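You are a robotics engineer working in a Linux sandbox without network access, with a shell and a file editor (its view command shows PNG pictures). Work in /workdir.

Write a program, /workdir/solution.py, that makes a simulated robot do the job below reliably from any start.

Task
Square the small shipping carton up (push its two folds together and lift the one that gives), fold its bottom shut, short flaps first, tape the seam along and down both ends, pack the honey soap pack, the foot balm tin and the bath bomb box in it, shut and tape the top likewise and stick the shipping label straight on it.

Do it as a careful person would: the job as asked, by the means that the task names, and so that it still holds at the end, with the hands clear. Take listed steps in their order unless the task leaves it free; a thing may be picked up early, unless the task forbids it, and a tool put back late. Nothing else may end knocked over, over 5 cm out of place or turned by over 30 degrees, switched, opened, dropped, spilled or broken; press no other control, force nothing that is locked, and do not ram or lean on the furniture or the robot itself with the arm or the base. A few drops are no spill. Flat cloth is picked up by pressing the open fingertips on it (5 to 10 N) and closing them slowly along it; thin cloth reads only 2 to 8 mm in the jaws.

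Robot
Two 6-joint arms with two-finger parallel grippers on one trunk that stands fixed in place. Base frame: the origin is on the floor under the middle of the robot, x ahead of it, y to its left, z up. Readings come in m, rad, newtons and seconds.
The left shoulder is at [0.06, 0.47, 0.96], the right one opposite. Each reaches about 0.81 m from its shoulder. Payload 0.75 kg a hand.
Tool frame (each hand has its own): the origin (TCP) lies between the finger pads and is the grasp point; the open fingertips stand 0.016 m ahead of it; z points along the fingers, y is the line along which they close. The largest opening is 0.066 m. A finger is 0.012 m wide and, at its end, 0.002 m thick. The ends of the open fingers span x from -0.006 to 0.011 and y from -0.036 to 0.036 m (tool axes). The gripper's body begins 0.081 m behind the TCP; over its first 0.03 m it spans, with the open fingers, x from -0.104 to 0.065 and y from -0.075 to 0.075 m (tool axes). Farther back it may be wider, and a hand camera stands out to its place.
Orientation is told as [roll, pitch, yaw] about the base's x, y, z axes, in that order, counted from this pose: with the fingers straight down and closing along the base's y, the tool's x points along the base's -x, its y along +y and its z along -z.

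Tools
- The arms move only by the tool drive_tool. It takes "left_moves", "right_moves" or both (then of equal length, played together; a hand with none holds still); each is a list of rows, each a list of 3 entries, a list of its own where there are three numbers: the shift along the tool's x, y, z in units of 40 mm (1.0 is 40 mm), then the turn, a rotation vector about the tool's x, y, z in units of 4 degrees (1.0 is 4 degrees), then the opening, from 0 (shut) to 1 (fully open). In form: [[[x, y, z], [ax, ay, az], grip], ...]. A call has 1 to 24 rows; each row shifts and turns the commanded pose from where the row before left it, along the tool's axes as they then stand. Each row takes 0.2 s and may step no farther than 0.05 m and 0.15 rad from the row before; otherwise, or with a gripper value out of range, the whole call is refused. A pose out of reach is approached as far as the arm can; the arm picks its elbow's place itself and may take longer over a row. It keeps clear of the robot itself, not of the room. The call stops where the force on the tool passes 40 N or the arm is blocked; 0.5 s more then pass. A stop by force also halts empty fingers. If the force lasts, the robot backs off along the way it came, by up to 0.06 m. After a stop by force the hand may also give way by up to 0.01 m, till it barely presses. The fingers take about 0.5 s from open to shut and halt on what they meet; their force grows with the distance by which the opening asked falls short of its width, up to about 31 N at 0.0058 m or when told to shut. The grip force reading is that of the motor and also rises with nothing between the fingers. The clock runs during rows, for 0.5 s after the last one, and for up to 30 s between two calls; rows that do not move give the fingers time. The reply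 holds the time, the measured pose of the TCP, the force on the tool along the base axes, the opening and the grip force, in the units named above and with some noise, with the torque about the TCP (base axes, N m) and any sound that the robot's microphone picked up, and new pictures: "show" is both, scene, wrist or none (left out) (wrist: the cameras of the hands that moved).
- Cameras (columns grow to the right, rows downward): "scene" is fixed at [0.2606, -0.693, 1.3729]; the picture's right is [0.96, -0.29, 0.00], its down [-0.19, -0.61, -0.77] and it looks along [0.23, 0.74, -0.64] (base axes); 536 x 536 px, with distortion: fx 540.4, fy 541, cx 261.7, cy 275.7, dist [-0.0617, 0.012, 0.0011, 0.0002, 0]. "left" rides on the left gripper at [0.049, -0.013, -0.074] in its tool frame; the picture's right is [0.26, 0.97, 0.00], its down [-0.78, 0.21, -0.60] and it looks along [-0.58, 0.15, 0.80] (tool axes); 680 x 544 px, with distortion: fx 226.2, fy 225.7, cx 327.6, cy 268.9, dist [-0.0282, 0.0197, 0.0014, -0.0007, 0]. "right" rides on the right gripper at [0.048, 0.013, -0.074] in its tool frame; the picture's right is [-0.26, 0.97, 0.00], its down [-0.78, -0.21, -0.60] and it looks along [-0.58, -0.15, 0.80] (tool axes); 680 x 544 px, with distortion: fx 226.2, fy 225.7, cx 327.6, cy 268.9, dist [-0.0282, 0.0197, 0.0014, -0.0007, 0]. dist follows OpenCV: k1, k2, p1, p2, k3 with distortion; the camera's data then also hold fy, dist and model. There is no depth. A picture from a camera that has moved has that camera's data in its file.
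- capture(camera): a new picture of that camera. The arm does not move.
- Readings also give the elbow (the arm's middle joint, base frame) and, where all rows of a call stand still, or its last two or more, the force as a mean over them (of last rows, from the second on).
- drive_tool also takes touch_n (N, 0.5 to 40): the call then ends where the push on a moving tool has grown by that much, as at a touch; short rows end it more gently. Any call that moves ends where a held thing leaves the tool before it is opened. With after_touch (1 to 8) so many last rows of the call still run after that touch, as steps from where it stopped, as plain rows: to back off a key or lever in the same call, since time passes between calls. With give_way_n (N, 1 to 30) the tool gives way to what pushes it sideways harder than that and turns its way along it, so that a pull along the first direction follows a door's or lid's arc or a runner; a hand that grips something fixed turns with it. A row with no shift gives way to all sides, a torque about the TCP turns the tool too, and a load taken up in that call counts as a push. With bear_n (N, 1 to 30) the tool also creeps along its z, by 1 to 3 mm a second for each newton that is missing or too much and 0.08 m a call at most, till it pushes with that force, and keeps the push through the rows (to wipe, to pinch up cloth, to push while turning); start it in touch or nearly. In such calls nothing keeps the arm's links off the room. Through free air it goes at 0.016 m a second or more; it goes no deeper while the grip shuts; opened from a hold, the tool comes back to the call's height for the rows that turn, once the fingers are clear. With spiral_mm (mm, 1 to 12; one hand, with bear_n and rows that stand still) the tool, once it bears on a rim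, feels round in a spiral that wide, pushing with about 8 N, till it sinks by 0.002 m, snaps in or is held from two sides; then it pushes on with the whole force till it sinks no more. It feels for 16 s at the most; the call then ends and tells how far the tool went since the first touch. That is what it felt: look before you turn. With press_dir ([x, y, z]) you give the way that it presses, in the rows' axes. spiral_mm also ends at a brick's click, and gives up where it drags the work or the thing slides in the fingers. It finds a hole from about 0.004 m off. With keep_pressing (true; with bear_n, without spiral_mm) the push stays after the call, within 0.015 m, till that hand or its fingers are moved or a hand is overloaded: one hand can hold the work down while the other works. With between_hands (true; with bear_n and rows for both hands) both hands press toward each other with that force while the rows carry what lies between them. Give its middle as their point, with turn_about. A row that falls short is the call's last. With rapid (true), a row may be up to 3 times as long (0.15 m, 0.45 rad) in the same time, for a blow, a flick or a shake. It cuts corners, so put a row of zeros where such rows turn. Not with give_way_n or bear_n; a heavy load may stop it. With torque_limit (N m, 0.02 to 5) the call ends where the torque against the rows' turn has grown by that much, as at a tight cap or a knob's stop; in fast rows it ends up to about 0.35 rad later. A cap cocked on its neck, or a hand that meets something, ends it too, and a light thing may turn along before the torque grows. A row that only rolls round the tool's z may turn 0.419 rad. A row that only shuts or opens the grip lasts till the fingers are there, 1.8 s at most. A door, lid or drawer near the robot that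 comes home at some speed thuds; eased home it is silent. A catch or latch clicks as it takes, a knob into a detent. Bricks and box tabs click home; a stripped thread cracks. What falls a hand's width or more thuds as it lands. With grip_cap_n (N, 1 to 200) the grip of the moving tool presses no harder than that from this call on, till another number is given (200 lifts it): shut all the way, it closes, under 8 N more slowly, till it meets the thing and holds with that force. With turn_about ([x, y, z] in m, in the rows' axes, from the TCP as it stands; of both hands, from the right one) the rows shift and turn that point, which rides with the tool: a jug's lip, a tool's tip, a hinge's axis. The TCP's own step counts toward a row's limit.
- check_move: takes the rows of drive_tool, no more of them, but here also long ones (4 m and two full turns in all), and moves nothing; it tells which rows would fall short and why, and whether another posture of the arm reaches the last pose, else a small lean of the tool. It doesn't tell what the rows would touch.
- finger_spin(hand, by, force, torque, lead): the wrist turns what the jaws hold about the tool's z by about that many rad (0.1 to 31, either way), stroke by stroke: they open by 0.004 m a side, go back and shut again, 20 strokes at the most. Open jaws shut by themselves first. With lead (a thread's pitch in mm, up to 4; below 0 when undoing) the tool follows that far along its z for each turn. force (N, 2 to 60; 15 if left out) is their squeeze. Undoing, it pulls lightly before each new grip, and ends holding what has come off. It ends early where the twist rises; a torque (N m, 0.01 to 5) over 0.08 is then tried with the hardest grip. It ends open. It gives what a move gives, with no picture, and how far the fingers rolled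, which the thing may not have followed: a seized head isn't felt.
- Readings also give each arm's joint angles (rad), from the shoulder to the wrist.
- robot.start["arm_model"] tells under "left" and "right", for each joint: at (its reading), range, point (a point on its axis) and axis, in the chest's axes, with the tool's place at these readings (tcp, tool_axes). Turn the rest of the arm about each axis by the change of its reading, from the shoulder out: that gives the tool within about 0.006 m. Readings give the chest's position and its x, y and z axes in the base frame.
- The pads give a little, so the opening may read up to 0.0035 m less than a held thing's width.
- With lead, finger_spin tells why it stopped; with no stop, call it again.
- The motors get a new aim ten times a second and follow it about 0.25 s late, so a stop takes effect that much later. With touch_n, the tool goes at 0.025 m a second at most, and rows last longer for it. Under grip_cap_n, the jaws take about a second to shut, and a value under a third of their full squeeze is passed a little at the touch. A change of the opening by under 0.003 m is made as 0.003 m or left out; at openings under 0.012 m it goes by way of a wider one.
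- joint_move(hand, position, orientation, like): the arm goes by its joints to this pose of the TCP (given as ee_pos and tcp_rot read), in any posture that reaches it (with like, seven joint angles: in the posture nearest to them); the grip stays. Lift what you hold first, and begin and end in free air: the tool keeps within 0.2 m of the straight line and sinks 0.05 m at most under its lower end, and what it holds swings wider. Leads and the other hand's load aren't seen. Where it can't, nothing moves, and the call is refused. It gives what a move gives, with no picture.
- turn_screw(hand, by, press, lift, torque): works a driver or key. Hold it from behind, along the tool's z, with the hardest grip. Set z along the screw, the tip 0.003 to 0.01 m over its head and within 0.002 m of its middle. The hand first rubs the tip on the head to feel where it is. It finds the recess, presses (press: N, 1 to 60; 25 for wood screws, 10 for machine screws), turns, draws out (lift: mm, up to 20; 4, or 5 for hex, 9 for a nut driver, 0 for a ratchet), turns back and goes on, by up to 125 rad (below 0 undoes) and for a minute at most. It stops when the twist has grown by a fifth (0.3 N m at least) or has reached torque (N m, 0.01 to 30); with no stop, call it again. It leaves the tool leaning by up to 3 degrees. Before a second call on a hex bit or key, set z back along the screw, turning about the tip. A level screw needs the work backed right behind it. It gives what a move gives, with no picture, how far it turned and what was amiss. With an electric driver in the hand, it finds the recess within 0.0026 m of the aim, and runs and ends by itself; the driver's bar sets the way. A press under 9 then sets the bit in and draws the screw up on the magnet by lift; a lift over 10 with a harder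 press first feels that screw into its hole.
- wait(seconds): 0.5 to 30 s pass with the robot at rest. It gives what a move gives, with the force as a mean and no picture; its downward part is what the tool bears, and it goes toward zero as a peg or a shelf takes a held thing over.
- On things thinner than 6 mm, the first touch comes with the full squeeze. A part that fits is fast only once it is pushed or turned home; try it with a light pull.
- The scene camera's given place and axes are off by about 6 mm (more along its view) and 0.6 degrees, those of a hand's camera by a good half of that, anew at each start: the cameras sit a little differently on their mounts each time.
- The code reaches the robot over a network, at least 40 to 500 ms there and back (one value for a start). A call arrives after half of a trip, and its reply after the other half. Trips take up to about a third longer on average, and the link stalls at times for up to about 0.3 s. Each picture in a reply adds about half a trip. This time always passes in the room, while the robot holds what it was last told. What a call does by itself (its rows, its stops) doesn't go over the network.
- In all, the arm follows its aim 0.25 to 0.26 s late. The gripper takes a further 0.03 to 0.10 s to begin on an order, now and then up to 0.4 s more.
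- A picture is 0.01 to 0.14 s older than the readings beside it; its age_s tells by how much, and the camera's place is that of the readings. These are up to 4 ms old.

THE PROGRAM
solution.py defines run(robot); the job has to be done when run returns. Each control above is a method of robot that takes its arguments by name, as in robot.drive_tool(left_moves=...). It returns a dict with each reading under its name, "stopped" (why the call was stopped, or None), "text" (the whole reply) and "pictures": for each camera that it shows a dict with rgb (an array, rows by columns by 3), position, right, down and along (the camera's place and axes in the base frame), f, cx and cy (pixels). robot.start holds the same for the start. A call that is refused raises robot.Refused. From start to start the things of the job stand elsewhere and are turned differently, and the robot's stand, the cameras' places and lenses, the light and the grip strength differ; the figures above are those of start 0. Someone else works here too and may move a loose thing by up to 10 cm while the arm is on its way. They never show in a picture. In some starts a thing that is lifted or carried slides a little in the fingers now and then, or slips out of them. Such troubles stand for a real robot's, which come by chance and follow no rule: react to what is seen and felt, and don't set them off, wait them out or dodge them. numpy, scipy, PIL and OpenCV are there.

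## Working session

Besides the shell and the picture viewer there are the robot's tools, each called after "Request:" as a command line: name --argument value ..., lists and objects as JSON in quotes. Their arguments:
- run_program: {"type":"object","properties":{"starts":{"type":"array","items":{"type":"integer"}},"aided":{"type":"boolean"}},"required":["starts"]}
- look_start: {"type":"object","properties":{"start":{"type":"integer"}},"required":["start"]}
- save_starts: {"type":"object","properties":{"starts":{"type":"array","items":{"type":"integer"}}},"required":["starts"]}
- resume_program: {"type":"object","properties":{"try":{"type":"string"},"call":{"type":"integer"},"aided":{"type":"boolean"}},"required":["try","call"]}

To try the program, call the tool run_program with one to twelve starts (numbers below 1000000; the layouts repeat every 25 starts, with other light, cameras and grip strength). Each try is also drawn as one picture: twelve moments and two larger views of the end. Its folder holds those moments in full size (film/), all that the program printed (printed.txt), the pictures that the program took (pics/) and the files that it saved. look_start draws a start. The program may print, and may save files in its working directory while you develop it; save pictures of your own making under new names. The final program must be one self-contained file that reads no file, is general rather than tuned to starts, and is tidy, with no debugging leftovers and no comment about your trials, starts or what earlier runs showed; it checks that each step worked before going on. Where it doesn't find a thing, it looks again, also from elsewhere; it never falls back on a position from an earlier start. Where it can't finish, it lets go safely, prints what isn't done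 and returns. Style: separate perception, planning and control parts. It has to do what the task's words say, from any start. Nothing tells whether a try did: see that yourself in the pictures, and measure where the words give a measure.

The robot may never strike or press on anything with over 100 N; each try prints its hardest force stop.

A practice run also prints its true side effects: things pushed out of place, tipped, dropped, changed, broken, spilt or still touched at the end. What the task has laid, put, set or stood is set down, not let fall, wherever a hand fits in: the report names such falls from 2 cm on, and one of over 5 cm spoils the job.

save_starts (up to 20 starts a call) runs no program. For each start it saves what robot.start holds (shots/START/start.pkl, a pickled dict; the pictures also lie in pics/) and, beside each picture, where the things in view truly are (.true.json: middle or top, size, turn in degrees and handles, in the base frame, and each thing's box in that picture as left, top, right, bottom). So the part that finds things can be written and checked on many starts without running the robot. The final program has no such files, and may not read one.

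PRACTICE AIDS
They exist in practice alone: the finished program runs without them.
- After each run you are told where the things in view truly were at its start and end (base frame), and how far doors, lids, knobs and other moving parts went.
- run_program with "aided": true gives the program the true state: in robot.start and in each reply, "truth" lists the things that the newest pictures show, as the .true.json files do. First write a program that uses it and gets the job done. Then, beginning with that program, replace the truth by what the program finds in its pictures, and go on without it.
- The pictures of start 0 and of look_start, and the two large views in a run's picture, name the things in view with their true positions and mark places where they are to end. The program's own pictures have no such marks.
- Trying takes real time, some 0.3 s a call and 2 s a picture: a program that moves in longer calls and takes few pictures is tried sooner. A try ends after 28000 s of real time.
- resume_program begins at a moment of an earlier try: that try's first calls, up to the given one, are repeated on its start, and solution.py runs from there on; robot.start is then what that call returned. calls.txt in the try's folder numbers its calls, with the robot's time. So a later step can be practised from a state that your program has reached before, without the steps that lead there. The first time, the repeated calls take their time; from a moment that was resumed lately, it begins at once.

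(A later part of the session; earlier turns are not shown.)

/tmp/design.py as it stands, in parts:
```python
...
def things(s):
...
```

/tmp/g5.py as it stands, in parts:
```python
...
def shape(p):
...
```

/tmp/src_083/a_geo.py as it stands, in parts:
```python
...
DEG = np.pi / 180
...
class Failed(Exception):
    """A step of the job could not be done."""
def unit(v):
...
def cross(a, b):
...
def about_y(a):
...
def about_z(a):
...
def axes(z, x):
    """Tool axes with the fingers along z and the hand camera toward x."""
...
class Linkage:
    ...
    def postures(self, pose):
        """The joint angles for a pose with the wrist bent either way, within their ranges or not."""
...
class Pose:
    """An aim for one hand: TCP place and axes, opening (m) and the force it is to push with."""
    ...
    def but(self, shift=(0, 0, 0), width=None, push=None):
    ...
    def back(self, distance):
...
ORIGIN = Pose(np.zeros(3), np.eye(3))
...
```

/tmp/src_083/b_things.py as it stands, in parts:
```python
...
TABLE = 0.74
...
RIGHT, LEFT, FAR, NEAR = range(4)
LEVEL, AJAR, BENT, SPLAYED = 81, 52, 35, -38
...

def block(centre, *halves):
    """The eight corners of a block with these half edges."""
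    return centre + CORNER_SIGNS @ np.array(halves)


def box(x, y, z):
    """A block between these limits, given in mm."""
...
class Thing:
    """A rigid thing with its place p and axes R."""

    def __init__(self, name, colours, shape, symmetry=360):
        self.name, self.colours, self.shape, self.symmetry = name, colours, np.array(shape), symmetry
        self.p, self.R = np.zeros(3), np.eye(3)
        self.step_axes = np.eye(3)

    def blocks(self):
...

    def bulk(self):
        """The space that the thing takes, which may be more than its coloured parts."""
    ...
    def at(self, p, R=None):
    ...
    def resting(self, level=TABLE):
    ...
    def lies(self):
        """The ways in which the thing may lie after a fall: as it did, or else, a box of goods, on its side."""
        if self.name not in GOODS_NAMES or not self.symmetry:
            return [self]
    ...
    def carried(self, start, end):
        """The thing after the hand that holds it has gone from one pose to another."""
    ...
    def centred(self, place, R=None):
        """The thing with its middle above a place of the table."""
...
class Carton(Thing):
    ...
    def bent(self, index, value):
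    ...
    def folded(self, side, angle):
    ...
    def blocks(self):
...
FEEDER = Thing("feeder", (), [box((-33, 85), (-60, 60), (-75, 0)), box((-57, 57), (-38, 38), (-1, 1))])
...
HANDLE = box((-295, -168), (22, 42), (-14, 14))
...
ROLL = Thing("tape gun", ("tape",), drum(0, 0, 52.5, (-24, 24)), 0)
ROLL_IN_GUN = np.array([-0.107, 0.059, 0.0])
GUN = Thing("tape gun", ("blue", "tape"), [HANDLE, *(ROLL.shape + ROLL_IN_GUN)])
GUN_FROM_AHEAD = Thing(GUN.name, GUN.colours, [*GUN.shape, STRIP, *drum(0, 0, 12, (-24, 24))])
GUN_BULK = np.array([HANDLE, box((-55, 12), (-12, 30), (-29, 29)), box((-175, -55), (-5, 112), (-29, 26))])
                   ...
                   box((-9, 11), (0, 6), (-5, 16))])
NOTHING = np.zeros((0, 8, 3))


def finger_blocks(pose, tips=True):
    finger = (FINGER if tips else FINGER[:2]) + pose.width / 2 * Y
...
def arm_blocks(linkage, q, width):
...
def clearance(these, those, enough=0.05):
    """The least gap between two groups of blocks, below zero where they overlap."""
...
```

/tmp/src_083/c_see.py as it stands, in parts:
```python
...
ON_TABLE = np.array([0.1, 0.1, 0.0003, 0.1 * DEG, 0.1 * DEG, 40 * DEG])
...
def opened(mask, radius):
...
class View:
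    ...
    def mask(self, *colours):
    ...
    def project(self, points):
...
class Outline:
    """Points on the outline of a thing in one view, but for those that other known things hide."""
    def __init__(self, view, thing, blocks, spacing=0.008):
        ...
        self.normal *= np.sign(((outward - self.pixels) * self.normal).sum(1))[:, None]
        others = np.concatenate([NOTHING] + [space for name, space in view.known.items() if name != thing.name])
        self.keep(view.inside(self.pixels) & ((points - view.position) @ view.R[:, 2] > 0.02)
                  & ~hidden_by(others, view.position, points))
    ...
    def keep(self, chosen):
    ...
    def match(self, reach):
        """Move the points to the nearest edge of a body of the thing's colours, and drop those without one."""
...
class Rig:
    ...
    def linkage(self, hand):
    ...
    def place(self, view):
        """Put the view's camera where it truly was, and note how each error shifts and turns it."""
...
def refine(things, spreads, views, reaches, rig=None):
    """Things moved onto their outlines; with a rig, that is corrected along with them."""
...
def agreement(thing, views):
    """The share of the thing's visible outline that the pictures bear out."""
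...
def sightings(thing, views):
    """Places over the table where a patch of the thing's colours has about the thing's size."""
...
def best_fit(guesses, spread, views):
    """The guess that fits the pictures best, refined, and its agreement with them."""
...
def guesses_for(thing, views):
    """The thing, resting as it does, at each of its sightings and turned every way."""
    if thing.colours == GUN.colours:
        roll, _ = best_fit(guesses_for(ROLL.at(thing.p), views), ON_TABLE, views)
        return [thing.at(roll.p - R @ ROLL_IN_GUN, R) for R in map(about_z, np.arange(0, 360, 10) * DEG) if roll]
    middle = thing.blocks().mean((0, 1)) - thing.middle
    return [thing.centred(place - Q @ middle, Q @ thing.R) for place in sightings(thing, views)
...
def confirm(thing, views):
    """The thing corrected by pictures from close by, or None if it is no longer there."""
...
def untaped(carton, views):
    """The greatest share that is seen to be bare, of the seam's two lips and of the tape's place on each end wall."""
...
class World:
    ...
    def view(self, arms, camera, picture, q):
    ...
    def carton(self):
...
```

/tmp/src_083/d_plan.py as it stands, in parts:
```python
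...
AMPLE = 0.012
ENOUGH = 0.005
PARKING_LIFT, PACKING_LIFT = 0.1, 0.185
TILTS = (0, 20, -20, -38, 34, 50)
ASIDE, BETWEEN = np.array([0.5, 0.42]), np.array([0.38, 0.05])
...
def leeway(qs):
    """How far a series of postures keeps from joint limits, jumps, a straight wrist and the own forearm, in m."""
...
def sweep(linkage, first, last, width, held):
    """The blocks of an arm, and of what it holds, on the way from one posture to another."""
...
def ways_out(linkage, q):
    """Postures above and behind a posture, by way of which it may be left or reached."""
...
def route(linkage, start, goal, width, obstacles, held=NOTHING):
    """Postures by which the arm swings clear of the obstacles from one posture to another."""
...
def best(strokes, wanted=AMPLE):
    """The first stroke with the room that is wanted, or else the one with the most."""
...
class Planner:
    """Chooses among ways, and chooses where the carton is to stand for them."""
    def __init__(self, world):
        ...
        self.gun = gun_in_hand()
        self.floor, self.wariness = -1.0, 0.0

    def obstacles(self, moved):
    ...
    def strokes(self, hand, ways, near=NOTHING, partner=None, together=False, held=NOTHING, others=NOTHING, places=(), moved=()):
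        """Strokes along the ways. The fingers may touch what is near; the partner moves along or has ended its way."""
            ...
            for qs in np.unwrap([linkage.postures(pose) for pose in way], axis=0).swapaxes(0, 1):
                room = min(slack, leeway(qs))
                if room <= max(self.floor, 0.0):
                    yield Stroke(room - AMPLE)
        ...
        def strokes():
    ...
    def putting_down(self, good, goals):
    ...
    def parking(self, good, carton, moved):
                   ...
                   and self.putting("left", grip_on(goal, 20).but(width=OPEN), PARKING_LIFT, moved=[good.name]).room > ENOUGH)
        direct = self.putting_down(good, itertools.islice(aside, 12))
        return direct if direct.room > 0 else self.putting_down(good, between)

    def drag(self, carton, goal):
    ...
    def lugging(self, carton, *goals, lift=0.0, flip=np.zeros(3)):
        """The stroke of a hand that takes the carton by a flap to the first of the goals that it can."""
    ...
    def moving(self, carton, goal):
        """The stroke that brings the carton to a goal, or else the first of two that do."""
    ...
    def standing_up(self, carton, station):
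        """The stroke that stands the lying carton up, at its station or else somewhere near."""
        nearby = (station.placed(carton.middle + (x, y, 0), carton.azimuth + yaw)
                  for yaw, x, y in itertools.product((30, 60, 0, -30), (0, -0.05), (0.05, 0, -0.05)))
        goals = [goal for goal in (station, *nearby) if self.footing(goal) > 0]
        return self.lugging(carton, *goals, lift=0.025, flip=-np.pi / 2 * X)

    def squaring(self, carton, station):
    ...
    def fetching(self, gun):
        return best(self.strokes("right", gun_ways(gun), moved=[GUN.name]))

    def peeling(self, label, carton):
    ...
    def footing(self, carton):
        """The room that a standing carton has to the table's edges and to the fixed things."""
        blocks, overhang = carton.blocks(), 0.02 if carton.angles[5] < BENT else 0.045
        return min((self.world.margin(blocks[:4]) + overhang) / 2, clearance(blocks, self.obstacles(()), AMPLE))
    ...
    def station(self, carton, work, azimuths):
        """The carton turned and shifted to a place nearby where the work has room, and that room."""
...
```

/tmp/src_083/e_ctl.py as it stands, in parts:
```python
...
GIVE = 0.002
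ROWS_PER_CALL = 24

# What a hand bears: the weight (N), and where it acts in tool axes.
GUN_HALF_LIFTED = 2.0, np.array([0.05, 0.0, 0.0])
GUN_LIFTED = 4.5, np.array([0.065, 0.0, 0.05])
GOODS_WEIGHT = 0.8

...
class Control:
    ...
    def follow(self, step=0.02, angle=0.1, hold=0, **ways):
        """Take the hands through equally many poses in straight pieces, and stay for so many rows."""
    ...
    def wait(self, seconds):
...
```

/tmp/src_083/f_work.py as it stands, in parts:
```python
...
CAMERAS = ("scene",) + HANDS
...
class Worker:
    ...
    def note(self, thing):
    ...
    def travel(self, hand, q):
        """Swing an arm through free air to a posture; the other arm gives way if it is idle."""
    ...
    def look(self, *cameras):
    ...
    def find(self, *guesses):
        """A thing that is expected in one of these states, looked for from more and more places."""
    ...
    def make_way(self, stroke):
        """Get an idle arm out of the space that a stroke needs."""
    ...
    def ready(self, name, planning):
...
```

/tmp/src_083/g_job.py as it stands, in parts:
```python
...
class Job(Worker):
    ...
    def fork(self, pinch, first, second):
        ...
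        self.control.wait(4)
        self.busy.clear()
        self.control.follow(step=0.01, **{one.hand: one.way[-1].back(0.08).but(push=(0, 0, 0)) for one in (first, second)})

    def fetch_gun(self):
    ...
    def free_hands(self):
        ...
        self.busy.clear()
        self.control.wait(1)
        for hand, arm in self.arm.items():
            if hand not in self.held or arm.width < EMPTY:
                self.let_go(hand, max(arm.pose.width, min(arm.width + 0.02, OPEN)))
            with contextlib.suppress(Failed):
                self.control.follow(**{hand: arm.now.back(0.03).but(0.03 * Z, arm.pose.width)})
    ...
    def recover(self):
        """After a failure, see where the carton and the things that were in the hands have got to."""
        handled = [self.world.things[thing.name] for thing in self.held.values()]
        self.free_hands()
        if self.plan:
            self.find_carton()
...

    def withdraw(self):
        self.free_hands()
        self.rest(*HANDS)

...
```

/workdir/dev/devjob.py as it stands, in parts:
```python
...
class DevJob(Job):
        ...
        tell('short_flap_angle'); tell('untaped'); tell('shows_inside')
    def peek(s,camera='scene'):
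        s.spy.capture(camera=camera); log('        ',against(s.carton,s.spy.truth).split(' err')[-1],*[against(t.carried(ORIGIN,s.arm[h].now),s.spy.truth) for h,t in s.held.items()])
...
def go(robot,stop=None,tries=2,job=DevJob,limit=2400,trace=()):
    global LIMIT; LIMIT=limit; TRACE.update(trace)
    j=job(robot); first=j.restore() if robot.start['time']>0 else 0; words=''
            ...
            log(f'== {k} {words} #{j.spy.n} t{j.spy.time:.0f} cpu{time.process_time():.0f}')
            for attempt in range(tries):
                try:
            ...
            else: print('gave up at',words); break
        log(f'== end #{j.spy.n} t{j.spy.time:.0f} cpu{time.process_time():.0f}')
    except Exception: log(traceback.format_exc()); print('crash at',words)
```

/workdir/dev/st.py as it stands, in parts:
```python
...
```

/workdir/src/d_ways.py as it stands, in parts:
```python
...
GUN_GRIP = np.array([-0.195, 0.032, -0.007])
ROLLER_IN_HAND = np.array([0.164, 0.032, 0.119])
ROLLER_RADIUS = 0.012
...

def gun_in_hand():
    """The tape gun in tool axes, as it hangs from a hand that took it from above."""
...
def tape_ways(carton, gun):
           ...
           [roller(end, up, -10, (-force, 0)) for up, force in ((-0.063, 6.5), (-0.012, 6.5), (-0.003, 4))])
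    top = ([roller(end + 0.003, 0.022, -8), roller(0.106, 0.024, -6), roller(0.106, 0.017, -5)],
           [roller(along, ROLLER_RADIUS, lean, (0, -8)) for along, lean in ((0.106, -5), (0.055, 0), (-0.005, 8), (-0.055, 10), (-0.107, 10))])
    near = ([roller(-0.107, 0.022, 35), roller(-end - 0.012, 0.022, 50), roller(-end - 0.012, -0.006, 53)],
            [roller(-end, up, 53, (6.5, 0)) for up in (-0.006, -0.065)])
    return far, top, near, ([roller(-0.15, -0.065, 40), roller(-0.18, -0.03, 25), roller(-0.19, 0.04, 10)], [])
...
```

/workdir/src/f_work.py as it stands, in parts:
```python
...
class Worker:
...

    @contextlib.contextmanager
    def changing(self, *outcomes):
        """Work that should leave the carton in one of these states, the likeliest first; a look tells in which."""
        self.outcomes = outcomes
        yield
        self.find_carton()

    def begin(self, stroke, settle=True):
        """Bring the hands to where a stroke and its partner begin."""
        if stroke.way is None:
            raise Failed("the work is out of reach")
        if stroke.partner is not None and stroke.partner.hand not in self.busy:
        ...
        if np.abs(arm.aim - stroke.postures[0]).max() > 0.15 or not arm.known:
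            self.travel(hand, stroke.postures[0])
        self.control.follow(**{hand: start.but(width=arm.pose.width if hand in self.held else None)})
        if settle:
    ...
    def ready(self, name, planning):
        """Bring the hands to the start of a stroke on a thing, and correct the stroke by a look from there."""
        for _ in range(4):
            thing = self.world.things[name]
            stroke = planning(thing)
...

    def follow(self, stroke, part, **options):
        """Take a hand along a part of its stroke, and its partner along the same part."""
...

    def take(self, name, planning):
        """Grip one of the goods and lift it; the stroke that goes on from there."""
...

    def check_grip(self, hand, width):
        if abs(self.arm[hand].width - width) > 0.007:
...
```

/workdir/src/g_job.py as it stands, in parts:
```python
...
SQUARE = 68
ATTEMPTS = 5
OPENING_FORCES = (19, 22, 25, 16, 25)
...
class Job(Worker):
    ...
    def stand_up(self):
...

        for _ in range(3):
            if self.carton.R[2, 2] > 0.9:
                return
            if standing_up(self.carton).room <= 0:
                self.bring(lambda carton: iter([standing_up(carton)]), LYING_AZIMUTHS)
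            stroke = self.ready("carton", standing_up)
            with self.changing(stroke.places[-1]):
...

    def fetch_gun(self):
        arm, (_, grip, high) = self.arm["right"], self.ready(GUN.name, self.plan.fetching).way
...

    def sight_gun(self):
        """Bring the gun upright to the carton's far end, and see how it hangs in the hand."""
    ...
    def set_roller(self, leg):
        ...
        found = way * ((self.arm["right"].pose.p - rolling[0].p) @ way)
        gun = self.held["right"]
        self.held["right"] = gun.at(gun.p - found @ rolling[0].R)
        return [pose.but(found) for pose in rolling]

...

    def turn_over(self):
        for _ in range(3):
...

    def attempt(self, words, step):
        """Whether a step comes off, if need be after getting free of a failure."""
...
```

```bash
cd /workdir; cat dev/ed.py; cat > /tmp/h.py <<'E'
import sys; sys.path.insert(0,'/workdir/dev')
from st import *
s=state('084_start6'); w=s['world']; P=Planner(w); c=w.carton
k=P.standing_up(c,s['folding_station']); print(k.room,k.hand,(k.postures[0]/DEG).round(),k.way[0].p,k.way[0].R[:,2])
L=P.linkage['right']; obs=np.concatenate([TABLE_TOP,P.fixed]+[t.bulk() for n,t in w.things.items() if n!='label'])
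for q in ways_out(L,k.postures[0]): print((q/DEG).round(),[round(clearance(arm_blocks(L,q,wd),obs)*1e3) for wd in (OPEN,0.036)],[round(clearance(sweep(L,q,k.postures[0],wd,NOTHING),obs)*1e3) for wd in (OPEN,0.036)], round(clearance(sweep(L,REST,q,OPEN,NOTHING),obs)*1e3))
for wd in (OPEN,0.036):
    try: print(len(route(L,REST,k.postures[0],wd,obs)))
    except Failed as e: print(e)
print([round(x.room*1e3) for x in P.squaring(c.bent(0,2),s['folding_station'])])
g,r=P.station(c,lambda cc: iter([P.standing_up(cc,s['folding_station'])]),LYING_AZIMUTHS); print(g.middle,g.azimuth,r, P.moving(c,g).room, P.moving(c,g).hand)
E
OMP_NUM_THREADS=1 python3 /tmp/h.py
```

```text
def sub(p,a,b):
    p='/workdir/'+p; s=open(p).read(); assert s.count(a)==1,(p,a,s.count(a)); open(p,'w').write(s.replace(a,b))
def cut(p,first,upto,new):
    p='/workdir/'+p; s=open(p).read(); assert s.count(first)==1,(first,s.count(first)); a=s.index(first); b=s.index(upto,a) if upto else len(s); open(p,'w').write(s[:a]+new+s[b:])
def stub(args):
    open('/workdir/solution.py','w').write(f'''import os,sys
os.environ['OMP_NUM_THREADS']=os.environ['OPENBLAS_NUM_THREADS']='1'
sys.path.insert(0,'/workdir/dev')
import devjob
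def run(robot): devjob.go(robot,{args})
''')
0.0032647701567936637 right [ 71. -11. 161. -77.  39. 144.] [ 0.238 -0.299  0.861] [ 0.67   0.115 -0.734]
[ 71. -11. 161. -77.  39. 144.] [11, 11] [11, 11] -14
[ 71. -27. 156. -55.  46. 115.] [11, 11] [-1, 0] 11
[ 71. -37. 144. -42.  60.  94.] [32, 36] [-4, -3] 32
[ 86. -27. 160. -53.  54. 127.] [-12, -12] [-12, -12] -12
[ 86. -41. 146. -41.  72. 103.] [19, 26] [4, 2] 16
[ 71. -31. 161. -77.  39. 144.] [15, 17] [1, -1] 15
[ 35. -17.  83. -77.  39. 144.] [50, 50] [-14, -14] 50
no free way for the arm
no free way for the arm
[12, 12, 23, 12, 12]
[ 0.41  -0.155  0.817] -93.0 0.012 0.012 left
```

```bash
cd /workdir; cp -r src /tmp/src_084; PYTHONPATH=dev python3 - <<'E'
from ed import *
# --- things
sub('src/b_things.py','''        """The ways in which the thing may lie after a fall: as it did, or else, a box of goods, on its side."""
''','''        """The ways in which the thing may lie after a fall: as it did, the gun on its other side, a box on its narrow one."""
        if self.name == GUN.name:
            return [self, self.at(self.p, self.R * (1, -1, -1)).resting()]
''')
sub('src/c_see.py','''        return [thing.at(roll.p - R @ ROLL_IN_GUN, R) for R in map(about_z, np.arange(0, 360, 10) * DEG) if roll]
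''','''        return [thing.at(roll.p - R @ ROLL_IN_GUN, R) for a in range(0, 360, 10) for R in [about_z(a * DEG) @ thing.R] if roll]
''')
# --- ways
sub('src/d_ways.py','''ROLLER_IN_HAND =''','''GUN_END = np.array([-0.258, 0.032, 0.0])
ROLLER_IN_HAND =''')
sub('src/d_ways.py','''def gun_in_hand():''','''def on_handle_end(gun, ahead, tilt, facing):
    """The jaws on the end of the gun's handle, where it can swing right through between them."""
    fingers = np.sin(tilt * DEG) * unit(ahead * (1, 1, 0)) - np.cos(tilt * DEG) * Z
    return Pose(gun.p + gun.R @ GUN_END, axes(fingers, facing * cross(gun.R[:, 1], fingers)), 0.046)


def salvaging_ways(gun):
    """Onto the end of the fallen gun's handle, and up until the gun dangles."""
    for tilt, facing in itertools.product((0, 20, -20), (1, -1)):
        grip = on_handle_end(gun, gun.R[:, 0], tilt, facing)
        yield [grip.back(0.07), grip, on_handle_end(gun, gun.R[:, 0], 0, facing).but(0.29 * Z)]


def dangling_gun(facing):
    """The gun in tool axes, as it hangs by the end of its handle."""
    R = np.stack([Z, facing * Y, -facing * X], 1)
    return GUN.at(-R @ GUN_END, R)


def laying_down_way(home, facing):
    """Swing the dangling gun's nose forward, stand it on the table, and lower the handle round it."""
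    arc = [on_handle_end(home.at(home.p, home.R @ about_y(a * DEG)).resting(), home.R[:, 0], ramp(a, (20, 0), (75, 50)), facing)
           for a in steps(75, 0, 11)]
    return [arc[-1].but(0.29 * Z), arc[0].but(0.03 * Z)] + arc + [arc[-1].but(0.1 * Z)]


def gun_in_hand():''')
sub('src/d_ways.py','''    top = ([roller(end + 0.003, 0.022, -8), roller(0.106, 0.024, -6), roller(0.106, 0.017, -5)],
           [roller(along, ROLLER_RADIUS, lean, (0, -8)) for along, lean in ((0.106, -5), (0.055, 0), (-0.005, 8), (-0.055, 10), (-0.107, 10))])
    near = ([roller(-0.107, 0.022, 35), roller(-end - 0.012, 0.022, 50), roller(-end - 0.012, -0.006, 53)],
            [roller(-end, up, 53, (6.5, 0)) for up in (-0.006, -0.065)])''','''    top = ([roller(end + 0.003, 0.022, -8), roller(0.1, 0.024, -6), roller(0.1, 0.017, -5)],
           [roller(along, ROLLER_RADIUS, lean, (0, -8)) for along, lean in ((0.1, -5), (0.055, 0), (-0.005, 8), (-0.055, 10), (-0.104, 10))])
    near = ([roller(-0.104, 0.022, 35), roller(-end - 0.012, 0.02, 50), roller(-end - 0.012, -0.006, 57)],
            [roller(-end, up, 57, (6.5, 0)) for up in (-0.006, -0.065)])''')
# --- plan
sub('src/d_plan.py','''        self.floor, self.wariness = -1.0, 0.0
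''','''        self.floor, self.wariness, self.shunned = -1.0, 0.0, []
''')
sub('src/d_plan.py','''                room = min(slack, leeway(qs))
''','''                room = min([slack, leeway(qs)] + [LAST_RESORT for q in self.shunned if np.abs(qs[0] - q).max() < 0.1])
''')
sub('src/d_plan.py','''ENOUGH = 0.005
''','''ENOUGH = 0.005
LAST_RESORT = 0.001
''')
sub('src/d_plan.py','''        direct = self.putting_down(good, itertools.islice(aside, 12))
        return direct if direct.room > 0 else self.putting_down(good, between)
''','''        return best((self.putting_down(good, goals) for goals in (itertools.islice(aside, 12), between)), 0.8 * ENOUGH)
''')
sub('src/d_plan.py','''        """The stroke that stands the lying carton up, at its station or else somewhere near."""
''','''        """The stroke that stands the lying carton up, at its station or near it. As it may sag in the pinch,
        places come first to which it gets well clear of the feeder."""
''')
sub('src/d_plan.py','''        goals = [goal for goal in (station, *nearby) if self.footing(goal) > 0]
        return self.lugging(carton, *goals, lift=0.025, flip=-np.pi / 2 * X)
''','''        flip, feeder = -np.pi / 2 * X, self.world.things[FEEDER.name].blocks()
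        goals = sorted((goal for goal in (station, *nearby) if self.footing(goal) > 0),
                       key=lambda goal: -min(clearance(place.blocks(), feeder) for place in carry(carton, goal, 0.025, flip)[2:]))
        return self.lugging(carton, *goals, lift=0.025, flip=flip)
''')
sub('src/d_plan.py','''        return best(self.strokes("right", gun_ways(gun), moved=[GUN.name]))
''','''        return best(self.strokes("right", gun_ways(gun), others=self.world.carton.blocks(), moved=[GUN.name]))

    def salvaging(self, gun):
        return best(self.strokes("right", salvaging_ways(gun), others=self.world.carton.blocks(), moved=[GUN.name]))

    def laying_down(self, home, facing):
        ways = (laying_down_way(home.at(home.p - nearer * home.R[:, 0]), facing) for nearer in (0.0, 0.02, 0.05))
        return best(self.strokes("right", ways, moved=[GUN.name]), ENOUGH)
''')
sub('src/d_plan.py','''0.02 if carton.angles[5] < BENT else 0.045''','''0.045 if carton.shut or carton.angles[5] > BENT else 0.02''')
# --- work
sub('src/f_work.py','''            self.travel(hand, stroke.postures[0])
        self.control.follow(**{hand: start''','''            with self.trying(stroke):
                self.travel(hand, stroke.postures[0])
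        self.control.follow(**{hand: start''')
sub('src/f_work.py','''    def begin(self, stroke, settle=True):''','''    @contextlib.contextmanager
    def trying(self, stroke):
        """If this fails, other than by a slip, then the next plan prefers another stroke."""
        try:
            yield
        except Failed as failure:
            if SLIPPED not in str(failure):
                self.plan.shunned.append(stroke.postures[0])
            raise

    def begin(self, stroke, settle=True):''')
cut('src/f_work.py','''        for _ in range(4):
            thing = self.world.things[name]''','''    def follow(self, stroke''','''        vouched = None
        for _ in range(4):
            thing = self.world.things[name]
            stroke = planning(thing)
            self.make_way(stroke)
            self.begin(stroke)
            seen = confirm(thing, self.look(*CAMERAS)) or vouched
            if seen is None:
                found = self.find(*thing.lies())
                vouched = found if np.linalg.norm(found.middle - thing.middle) < 0.008 else None
            elif (stroke := planning(self.note(seen))).room > 0:
                self.begin(stroke)
                return stroke
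        raise Failed(f"the {name} does not stay in reach")

''')
cut('src/f_work.py','''    def take(self, name, planning):''','''    def check_grip''','''    def grasp(self, stroke, width):
        """Go down onto a thing of this width, and shut the jaws on it."""
        with self.trying(stroke):
            self.control.follow(step=0.01, **{stroke.hand: stroke.way[1]})
            if np.linalg.norm(self.arm[stroke.hand].lag) > 0.012:
                raise Failed("a hand has met something on its way")
        self.control.grip(**{stroke.hand: 0.0})
        self.check_grip(stroke.hand, width)

    def take(self, name, planning):
        """Grip one of the goods; the stroke that goes on from there."""
        stroke = self.ready(name, planning)
        hand, (_, grip, lifted) = stroke.hand, stroke.way[:3]
        self.grasp(stroke, lifted.width - 0.004)
        self.held[hand], self.way_back[hand] = stroke.places[0].carried(grip, ORIGIN), stroke
        self.arm[hand].load = GOODS_WEIGHT, np.zeros(3)
        return stroke

''')
sub('src/e_ctl.py','''ROWS_PER_CALL = 24
''','''ROWS_PER_CALL = 24
SLIPPED = "the held thing left"
''')
sub('src/e_ctl.py','''hand\\): the held thing left", str(failure))''','''hand\\): " + SLIPPED, str(failure))''')
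sub('src/e_ctl.py','''GOODS_WEIGHT =''','''GUN_DANGLING = 4.5, np.array([0.0, 0.0, 0.13])
GOODS_WEIGHT =''')
# --- job
sub('src/g_job.py','''            if standing_up(self.carton).room <= 0:
                self.bring(lambda carton: iter([standing_up(carton)]), LYING_AZIMUTHS)
''','''            if standing_up(self.carton).room <= ENOUGH:
                self.bring(lambda carton: iter([standing_up(carton)]), LYING_AZIMUTHS)
''')
cut('src/g_job.py','''    def fetch_gun(self):''','''    def sight_gun''','''    def lift_gun(self, stroke, in_hand, load):
        arm, (_, grip, high) = self.arm["right"], stroke.way
        self.grasp(stroke, GUN_HANDLE)
        self.held["right"], self.way_back["right"] = in_hand, self.plan.fetching(self.gun_home)
        arm.load = GUN_HALF_LIFTED
        self.control.follow(step=0.01, right=grip.but(0.08 * Z, 0.0))
        arm.load = load
        self.control.follow(step=0.012, right=high.but(width=0.0))
        self.check_grip("right", GUN_HANDLE)

    def salvage_gun(self):
        """Take the fallen gun up by the end of its handle, and lay it in its place with the right side up."""
        stroke = self.ready(GUN.name, self.plan.salvaging)
        facing = np.sign(stroke.way[1].R[:, 1] @ self.world.things[GUN.name].R[:, 1])
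        down = self.plan.laying_down(self.gun_home, facing)
        self.make_way(down)
        self.lift_gun(stroke, dangling_gun(facing), GUN_DANGLING)
        self.begin(down)
        self.control.follow(step=0.012, right=down.way[1].but(width=0.0))
        self.arm["right"].load = GUN_HALF_LIFTED
        self.control.follow(step=0.008, right=[pose.but(width=0.0) for pose in down.way[2:-1]])
        self.let_go("right", down.way[-1].width)
        self.control.follow(right=down.way[-1])
        self.find(*self.gun_home.lies())

    def fetch_gun(self):
        for _ in range(4):
            gun = self.world.things[GUN.name]
            if gun.R[2, 2] > 0 and self.plan.fetching(gun).room > LAST_RESORT:
                stroke = self.ready(GUN.name, self.plan.fetching)
                self.gun_home = self.gun_home or self.world.things[GUN.name]
                return self.lift_gun(stroke, self.plan.gun, GUN_LIFTED)
            self.gun_home = self.gun_home or gun
            self.salvage_gun()
        raise Failed("the tape gun cannot be taken up")

    def stow_gun(self):
        """See to it that the gun lies where it was first taken from, also if it has slipped out of the hand."""
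        for _ in range(4):
            if "right" in self.held:
                self.put_back("right")
                self.note(confirm(self.gun_home, self.look(*CAMERAS)) or self.find(*self.gun_home.lies()))
            gun = self.world.things[GUN.name]
            if gun.R[2, 2] > 0 and np.linalg.norm(gun.blocks() - self.gun_home.blocks(), axis=-1).max() < 0.04:
                return
            self.fetch_gun() if gun.R[2, 2] > 0 else self.salvage_gun()
        raise Failed("the tape gun is not in its place")

''')
sub('src/g_job.py','''        gun = self.held["right"]
        self.held["right"] = gun.at(gun.p - found @ rolling[0].R)
''','')
cut('src/g_job.py','''        for _ in range(3):
            self.stow_gun()''','''    def turn_over''','''        for attempt in range(3):
            if attempt:
                self.tape()
            self.stow_gun()
            shut = self.find(*(self.carton.folded([RIGHT, LEFT], angle) for angle in (90, AJAR))).folded([RIGHT, LEFT], 90)
            if untaped(shut, self.views) < 0.35:
                self.note(shut)
                self.gun_home, self.outcomes = None, ()
                return
        raise Failed("the tape does not lie on the seam")

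''')
cut('src/g_job.py','''    def attempt(self, words, step):''','''def run(robot)''','''    def learn(self, words, failure):
        print(f"Trouble in the step '{words}': {failure}")
        if self.plan and "robot's body" in str(failure):
            self.plan.wariness += 0.006

    def attempt(self, words, step):
        """Whether a step comes off, if need be after getting free of failures. A slip counts for less than the others."""
        troubles = 0.0
        while troubles < ATTEMPTS:
            try:
                if troubles:
                    self.recover()
                step()
                return True
            except (Failed, self.control.robot.Refused) as failure:
                self.learn(words, failure)
                troubles += 0.4 if SLIPPED in str(failure) else 1.0
        return False


''')
sub('src/g_job.py','ATTEMPTS = 5','ATTEMPTS = 4')
# --- dev harness
cut('dev/devjob.py','''            for attempt in range(tries):''','''        log(f'== end''','''            if not j.attempt(words,step): print('gave up at',words); break
''')
sub('dev/devjob.py','''    def peek(s,camera''','''    def learn(s,words,e):
        if s.plan and "robot's body" in str(e): s.plan.wariness+=0.006
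        log('!! FAILED',str(e).split('; the comm')[0],' < '.join(f'{x.name}:{x.lineno}' for x in traceback.extract_tb(e.__traceback__)[:0:-1]),f'#{s.spy.n}')
    def peek(s,camera''')
sub('dev/devjob.py','''    global LIMIT; LIMIT=limit;''','''    global LIMIT; LIMIT=limit; g_job.ATTEMPTS=tries;''')
E
cat > /tmp/h.py <<'E'
import sys; sys.path.insert(0,'/workdir/dev')
from lk import *
import devjob
for s in (12,17,22):
    L=load(f'084_start{s}'); bad=[l for l in L if l['name']=='locate' and l['args'][0][0].name=='tape gun' and l['result'] is None][:3]
    for l in bad:
        V=views(l); g=l['args'][0][0]
        fits=[best_fit(guesses_for(x,V),ON_TABLE,V) for x in g.lies()]
        print(s,l['call'],len(V),[round(f[1],2) for f in fits],devjob.against(max(fits,key=lambda f:f[1])[0],l['truth']), l['truth'].get('blue tape gun'))
E
cd /tmp; OMP_NUM_THREADS=1 python3 /tmp/h.py
```

```text
12 701 3 [np.float64(0.25), np.float64(0.29)] tape gun [346 -537 769] 25 err[-0 1 2] yaw 25.0 tilt 174 {'name': 'blue tape gun', 'centre': [0.346, -0.538, 0.767], 'size': [0.307, 0.125, 0.058], 'yaw': 25.0, 'tilt': 174, 'foot_top_z': [0.721, 0.812], 'handles': [[0.255, -0.562, 0.758]]}
12 708 5 [np.float64(0.26), np.float64(0.3)] tape gun [346 -537 769] 25 None
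12 716 7 [np.float64(0.26), np.float64(0.3)] tape gun [346 -537 769] 25 None
17 621 3 [np.float64(0.02), np.float64(0.05)] tape gun [392 -141 769] 174 err[2 278 2] yaw 9.0 tilt 176 {'name': 'blue tape gun', 'centre': [0.39, -0.419, 0.767], 'size': [0.307, 0.125, 0.058], 'yaw': 9.0, 'tilt': 176, 'foot_top_z': [0.727, 0.808], 'handles': [[0.295, -0.417, 0.761]]}
17 628 5 [np.float64(0.33), np.float64(0.29)] tape gun [391 -384 769] 7 None
17 636 7 [np.float64(0.18), np.float64(0.25)] tape gun [412 -409 769] 11 None
22 635 3 [0.0, 0.0] None {'name': 'blue tape gun', 'centre': [0.469, -0.462, 0.767], 'size': [0.307, 0.125, 0.058], 'yaw': 73.0, 'tilt': 176, 'foot_top_z': [0.727, 0.808], 'handles': [[0.426, -0.547, 0.761]]}
22 642 5 [0.0, 0.0] None None
22 650 7 [0.0, 0.0] None None
```

```bash
cd /workdir; cat > /tmp/h.py <<'E'
import sys; sys.path.insert(0,'/workdir/dev')
from lk import *
ims=[]
for s,call in ((12,716),(17,636),(22,650)):
    l=at(load(f'084_start{s}'),call); V=views(l)
    V=sorted(V,key=lambda v:-v.mask('blue').sum())[:3]
    for v in V:
        ys,xs=np.nonzero(opened(v.mask('blue'),2)); cx,cy=(int(np.median(xs)),int(np.median(ys))) if len(xs) else (300,300)
        x0=int(np.clip(cx-130,0,v.rgb.shape[1]-260)); y0=int(np.clip(cy-130,0,v.rgb.shape[0]-260))
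        ims.append(cv2.resize(v.rgb[y0:y0+260,x0:x0+260],(440,440),interpolation=cv2.INTER_CUBIC))
sheet(ims,3,400)
E
cd /tmp; OMP_NUM_THREADS=1 python3 /tmp/h.py
```

```text
(no output)
```

View /tmp/a.png

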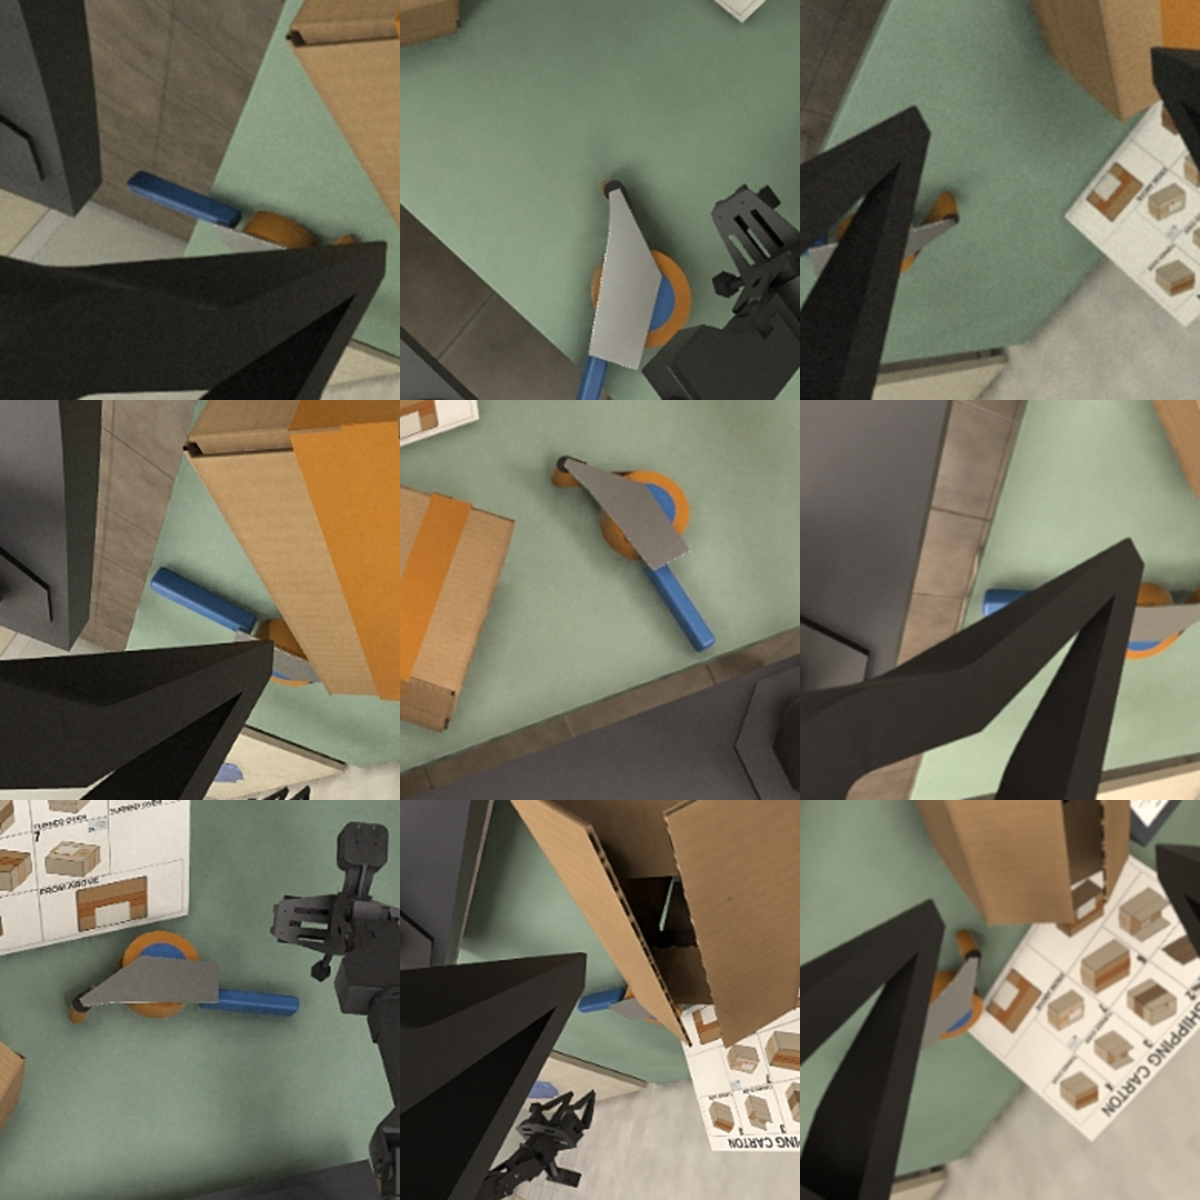

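```bash
cd /workdir; cat > /tmp/h.py <<'E'
import sys; sys.path.insert(0,'/workdir/dev')
from lk import *
ims=[]
for s,call in ((12,701),(17,621),(22,635)):
    l=at(load(f'084_start{s}'),call); V=views(l); v=[x for x in V if x.camera=='scene'][0]; t=l['truth']['blue tape gun']
    R=about_z(t['yaw']*DEG)*(1,-1,-1); p=np.array(t['centre'])-R@[-.1415,.0505,0]
    U,W=np.meshgrid(np.arange(-0.31,0.03,0.0004),np.arange(-0.03,0.13,0.0004))
    P=p+np.stack([U,W,0*U-0.028],-1)@R.T; px=v.project(P).astype(np.float32)
    im=cv2.remap(v.rgb,px[...,0],px[...,1],cv2.INTER_CUBIC)
    for u in np.arange(-0.3,0.03,0.05): cv2.line(im,(int((u+0.31)/0.0004),0),(int((u+0.31)/0.0004),400),(255,255,255),1)
    for w in (0,0.05,0.1): cv2.line(im,(0,int((w+0.03)/0.0004)),(850,int((w+0.03)/0.0004)),(255,255,255),1)
    ims.append(im)
Image.fromarray(np.vstack(ims)).save('/tmp/a.png')
E
cd /tmp; OMP_NUM_THREADS=1 python3 /tmp/h.py
```

```text
(no output)
```

View /tmp/a.png

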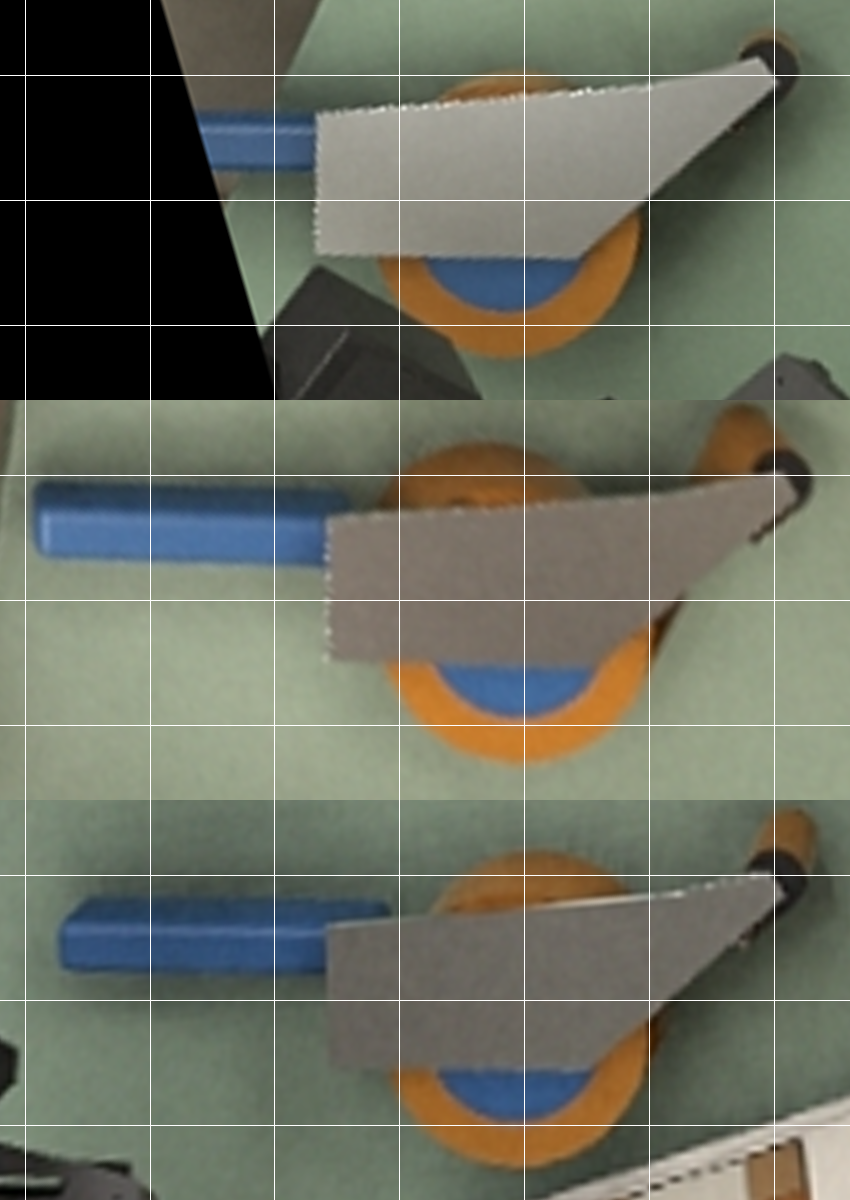

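```bash
cd /workdir; PYTHONPATH=dev python3 - <<'E'
from ed import *
sub('src/b_things.py','''NOTHING = np.zeros((0, 8, 3))
''','')
sub('src/b_things.py','''

def block(centre''','''NOTHING = np.zeros((0, 8, 3))


def block(centre''')
sub('src/b_things.py','''    """A rigid thing with its place p and axes R."""

    def __init__(self, name, colours, shape, symmetry=360):
        self.name, self.colours, self.shape, self.symmetry = name, colours, np.array(shape), symmetry
''','''    """A rigid thing with its place p and axes R. Its cover has none of its colours, but may hide them."""

    def __init__(self, name, colours, shape, symmetry=360, cover=NOTHING):
        self.name, self.colours, self.shape, self.symmetry = name, colours, np.array(shape), symmetry
        self.cover = np.array(cover)
''')
sub('src/b_things.py','self.R * (1, -1, -1)).resting()]','self.R * (1, -1, -1) @ about_y(4 * DEG)).resting()]')
sub('src/b_things.py','''GUN = Thing("tape gun", ("blue", "tape"), [HANDLE, *(ROLL.shape + ROLL_IN_GUN)])
''','''SIDE_PLATE = [box((-184, -72), (12, 78), (-29, -26)), box((-72, -45), (6, 60), (-29, -26))]
GUN = Thing("tape gun", ("blue", "tape"), [HANDLE, *(ROLL.shape + ROLL_IN_GUN)], cover=SIDE_PLATE)
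BARE_HANDLE = Thing("tape gun", ("blue",), [HANDLE - HANDLE.mean(0)], 180)
''')
sub('src/c_see.py','''np.concatenate([NOTHING] + [space for name, space in view.known.items() if name != thing.name])
        self.keep(view.inside''','''np.concatenate([thing.p + thing.cover @ thing.R.T] + [space for name, space in view.known.items() if name != thing.name])
        self.keep(view.inside''')
cut('src/c_see.py','''        roll, _ = best_fit(guesses_for(ROLL''','''    middle = thing.blocks()''','''        roll, handle = (best_fit(guesses_for(part.at(part.p + (TABLE + 0.026) * Z), views), ON_TABLE, views)[0]
                        for part in (ROLL, BARE_HANDLE))
        turns = [about_z(a * DEG) @ thing.R for a in range(0, 360, 10)]
        return ([thing.at(roll.p - R @ ROLL_IN_GUN, R).resting() for R in turns if roll]
                + [thing.at(handle.p - R @ HANDLE.mean(0), R).resting() for R in turns if handle and abs(R[:, 1] @ handle.R[:, 0]) < 0.1])
''')
sub('src/d_ways.py','''        grip = on_handle_end(gun, gun.R[:, 0], tilt, facing)
        yield [grip.back(0.07), grip, on_handle_end(gun, gun.R[:, 0], 0, facing).but(0.29 * Z)]''','''        grip, upright = (on_handle_end(gun, gun.R[:, 0], a, facing) for a in (tilt, 0))
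        grip = grip.but((TABLE + 0.023 - grip.p[2]) * Z)
        yield [grip.back(0.07), grip, upright.but(0.29 * Z)]''')
sub('src/g_job.py','''        handled = [self.world.things[thing.name] for thing in self.held.values()]
        self.free_hands()
''','''        self.control.wait(1)
        handled = [thing.centred(self.arm[hand].now.p) if self.arm[hand].width < EMPTY else thing
                   for hand, held in self.held.items() for thing in [self.world.things[held.name]]]
        self.free_hands()
''')
sub('src/g_job.py','''        self.busy.clear()
        self.control.wait(1)
        for hand, arm in self.arm.items():''','''        self.busy.clear()
        for hand, arm in self.arm.items():''')
sub('src/g_job.py','''    def withdraw(self):
''','''    def withdraw(self):
        self.control.wait(1)
''')
E
cat > /tmp/h.py <<'E'
import sys; sys.path.insert(0,'/workdir/dev')
from lk import *
import devjob,time
for s in (12,17,22):
    L=load(f'084_start{s}'); bad=[l for l in L if l['name']=='locate' and l['args'][0][0].name=='tape gun' and l['result'] is None][:3]
    for l in bad:
        V=views(l); g=l['args'][0][0]; g=GUN.at(g.p,g.R); t0=time.time()
        fits=[best_fit(guesses_for(x,V),ON_TABLE,V) for x in g.lies()]
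        print(s,l['call'],len(V),[round(float(f[1]),2) for f in fits],devjob.against(max(fits,key=lambda f:f[1])[0],l['truth']),round(time.time()-t0))
for s in (3,13,21):
    L=load(f'084_start{s}'); bad=[l for l in L if l['name']=='confirm' and l['args'][0].name=='tape gun'][:2]
    for l in bad:
        V=views(l); g=l['args'][0]; g=GUN.at(g.p,g.R)
        fits=[best_fit(guesses_for(x,V),ON_TABLE,V) for x in g.lies()]
        print(s,l['call'],len(V),[round(float(f[1]),2) for f in fits],devjob.against(max(fits,key=lambda f:f[1])[0],l['truth']))
E
cd /tmp; OMP_NUM_THREADS=1 python3 /tmp/h.py
```

```text
12 701 3 [0.26, 0.49] tape gun [347 -537 768] 26 err[1 1 1] yaw 25.0 tilt 174 3
12 708 5 [0.28, 0.51] tape gun [347 -537 768] 26 5
12 716 7 [0.28, 0.51] tape gun [347 -537 768] 26 8
17 621 3 [0.02, 0.08] tape gun [398 -143 768] 174 err[8 276 1] yaw 9.0 tilt 176 3
17 628 5 [0.24, 0.62] tape gun [395 -420 768] 9 5
17 636 7 [0.3, 0.17] tape gun [395 -423 769] -14 7
22 635 3 [0.32, 0.56] tape gun [474 -459 768] 74 err[5 3 1] yaw 73.0 tilt 176 1
22 642 5 [0.32, 0.56] tape gun [474 -459 768] 74 2
22 650 7 [0.32, 0.52] tape gun [474 -460 768] 74 2
3 620 3 [0.78, 0.43] tape gun [512 -558 769] -4 err[6 -2 0] yaw -4.0 tilt 0
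3 712 3 [0.86, 0.48] tape gun [518 -561 769] -5 err[7 -1 -0] yaw -5.0 tilt 0
13 621 3 [0.79, 0.49] tape gun [464 -530 769] 8 err[-4 -4 0] yaw 9.0 tilt 0
13 699 3 [0.8, 0.51] tape gun [468 -532 769] 8 err[-3 -4 -0] yaw 8.0 tilt 0
21 557 3 [0.8, 0.36] tape gun [605 -547 769] -0 err[4 3 0] yaw 0.0 tilt 0
```

```bash
cd /workdir; cat > /tmp/h.py <<'E'
import sys; sys.path.insert(0,'/workdir/dev')
from lk import *
ims=[]
for s,c0,call in ((12,701,716),(17,621,636),(22,635,650)):
    L=load(f'084_start{s}'); t=at(L,c0)['truth']['blue tape gun']; l=at(L,call); V=views(l)
    R=about_z(t['yaw']*DEG)*(1,-1,-1)@about_y(4*DEG); g=GUN.at(np.array(t['centre'])-R@[-.1415,.0505,0],R).resting()
    g=refine([g],[ON_TABLE],V,(8,5,3))[0]; print(s,agreement(g,V),[round(agreement(g,[v]),2) for v in V], [(p*1e3).round() for p in sightings(BARE_HANDLE.at([0,0,0.766]),V)],t['handles'])
    V=sorted(V,key=lambda v:-len(Outline(v,g,g.blocks()).pixels))[:3]
    for v in V:
        cx,cy=v.project(g.blocks().mean((0,1))*0.7+0.3*g.blocks()[0].mean(0)).astype(int)
        x0=int(np.clip(cx-100,0,v.rgb.shape[1]-200)); y0=int(np.clip(cy-100,0,v.rgb.shape[0]-200))
        rgb=v.rgb.copy(); rgb[v.dark]=0
        im=cv2.resize(rgb[y0:y0+200,x0:x0+200],(400,400),interpolation=cv2.INTER_CUBIC)
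        o=Outline(v,g,g.blocks())
        for p in o.pixels: cv2.circle(im,tuple(((p-(x0,y0))*2+.5).astype(int).tolist()),2,(255,0,0),-1)
        if len(o.pixels): o.match(3)
        for p in o.pixels: cv2.circle(im,tuple(((p-(x0,y0))*2+.5).astype(int).tolist()),2,(255,255,255),-1)
        ims.append(im)
sheet(ims,3,400)
E
cd /tmp; OMP_NUM_THREADS=1 python3 /tmp/h.py
```

```text
12 0.53 [np.float64(0.47), np.float64(0.64), 0.0, np.float64(0.4), 0.0, 0.0, 0.0] [array([ 254., -543.,  766.])] [[0.255, -0.562, 0.758]]
17 0.5714285714285714 [np.float64(0.59), np.float64(0.63), 0.0, 0.0, 0.0, 0.0, np.float64(0.15)] [array([ 295., -409.,  766.])] [[0.295, -0.417, 0.761]]
22 0.532967032967033 [np.float64(0.6), np.float64(0.41), np.float64(0.64), 0.0, 0.0, 0.0, np.float64(0.28)] [array([ 427., -550.,  766.])] [[0.426, -0.547, 0.761]]
```

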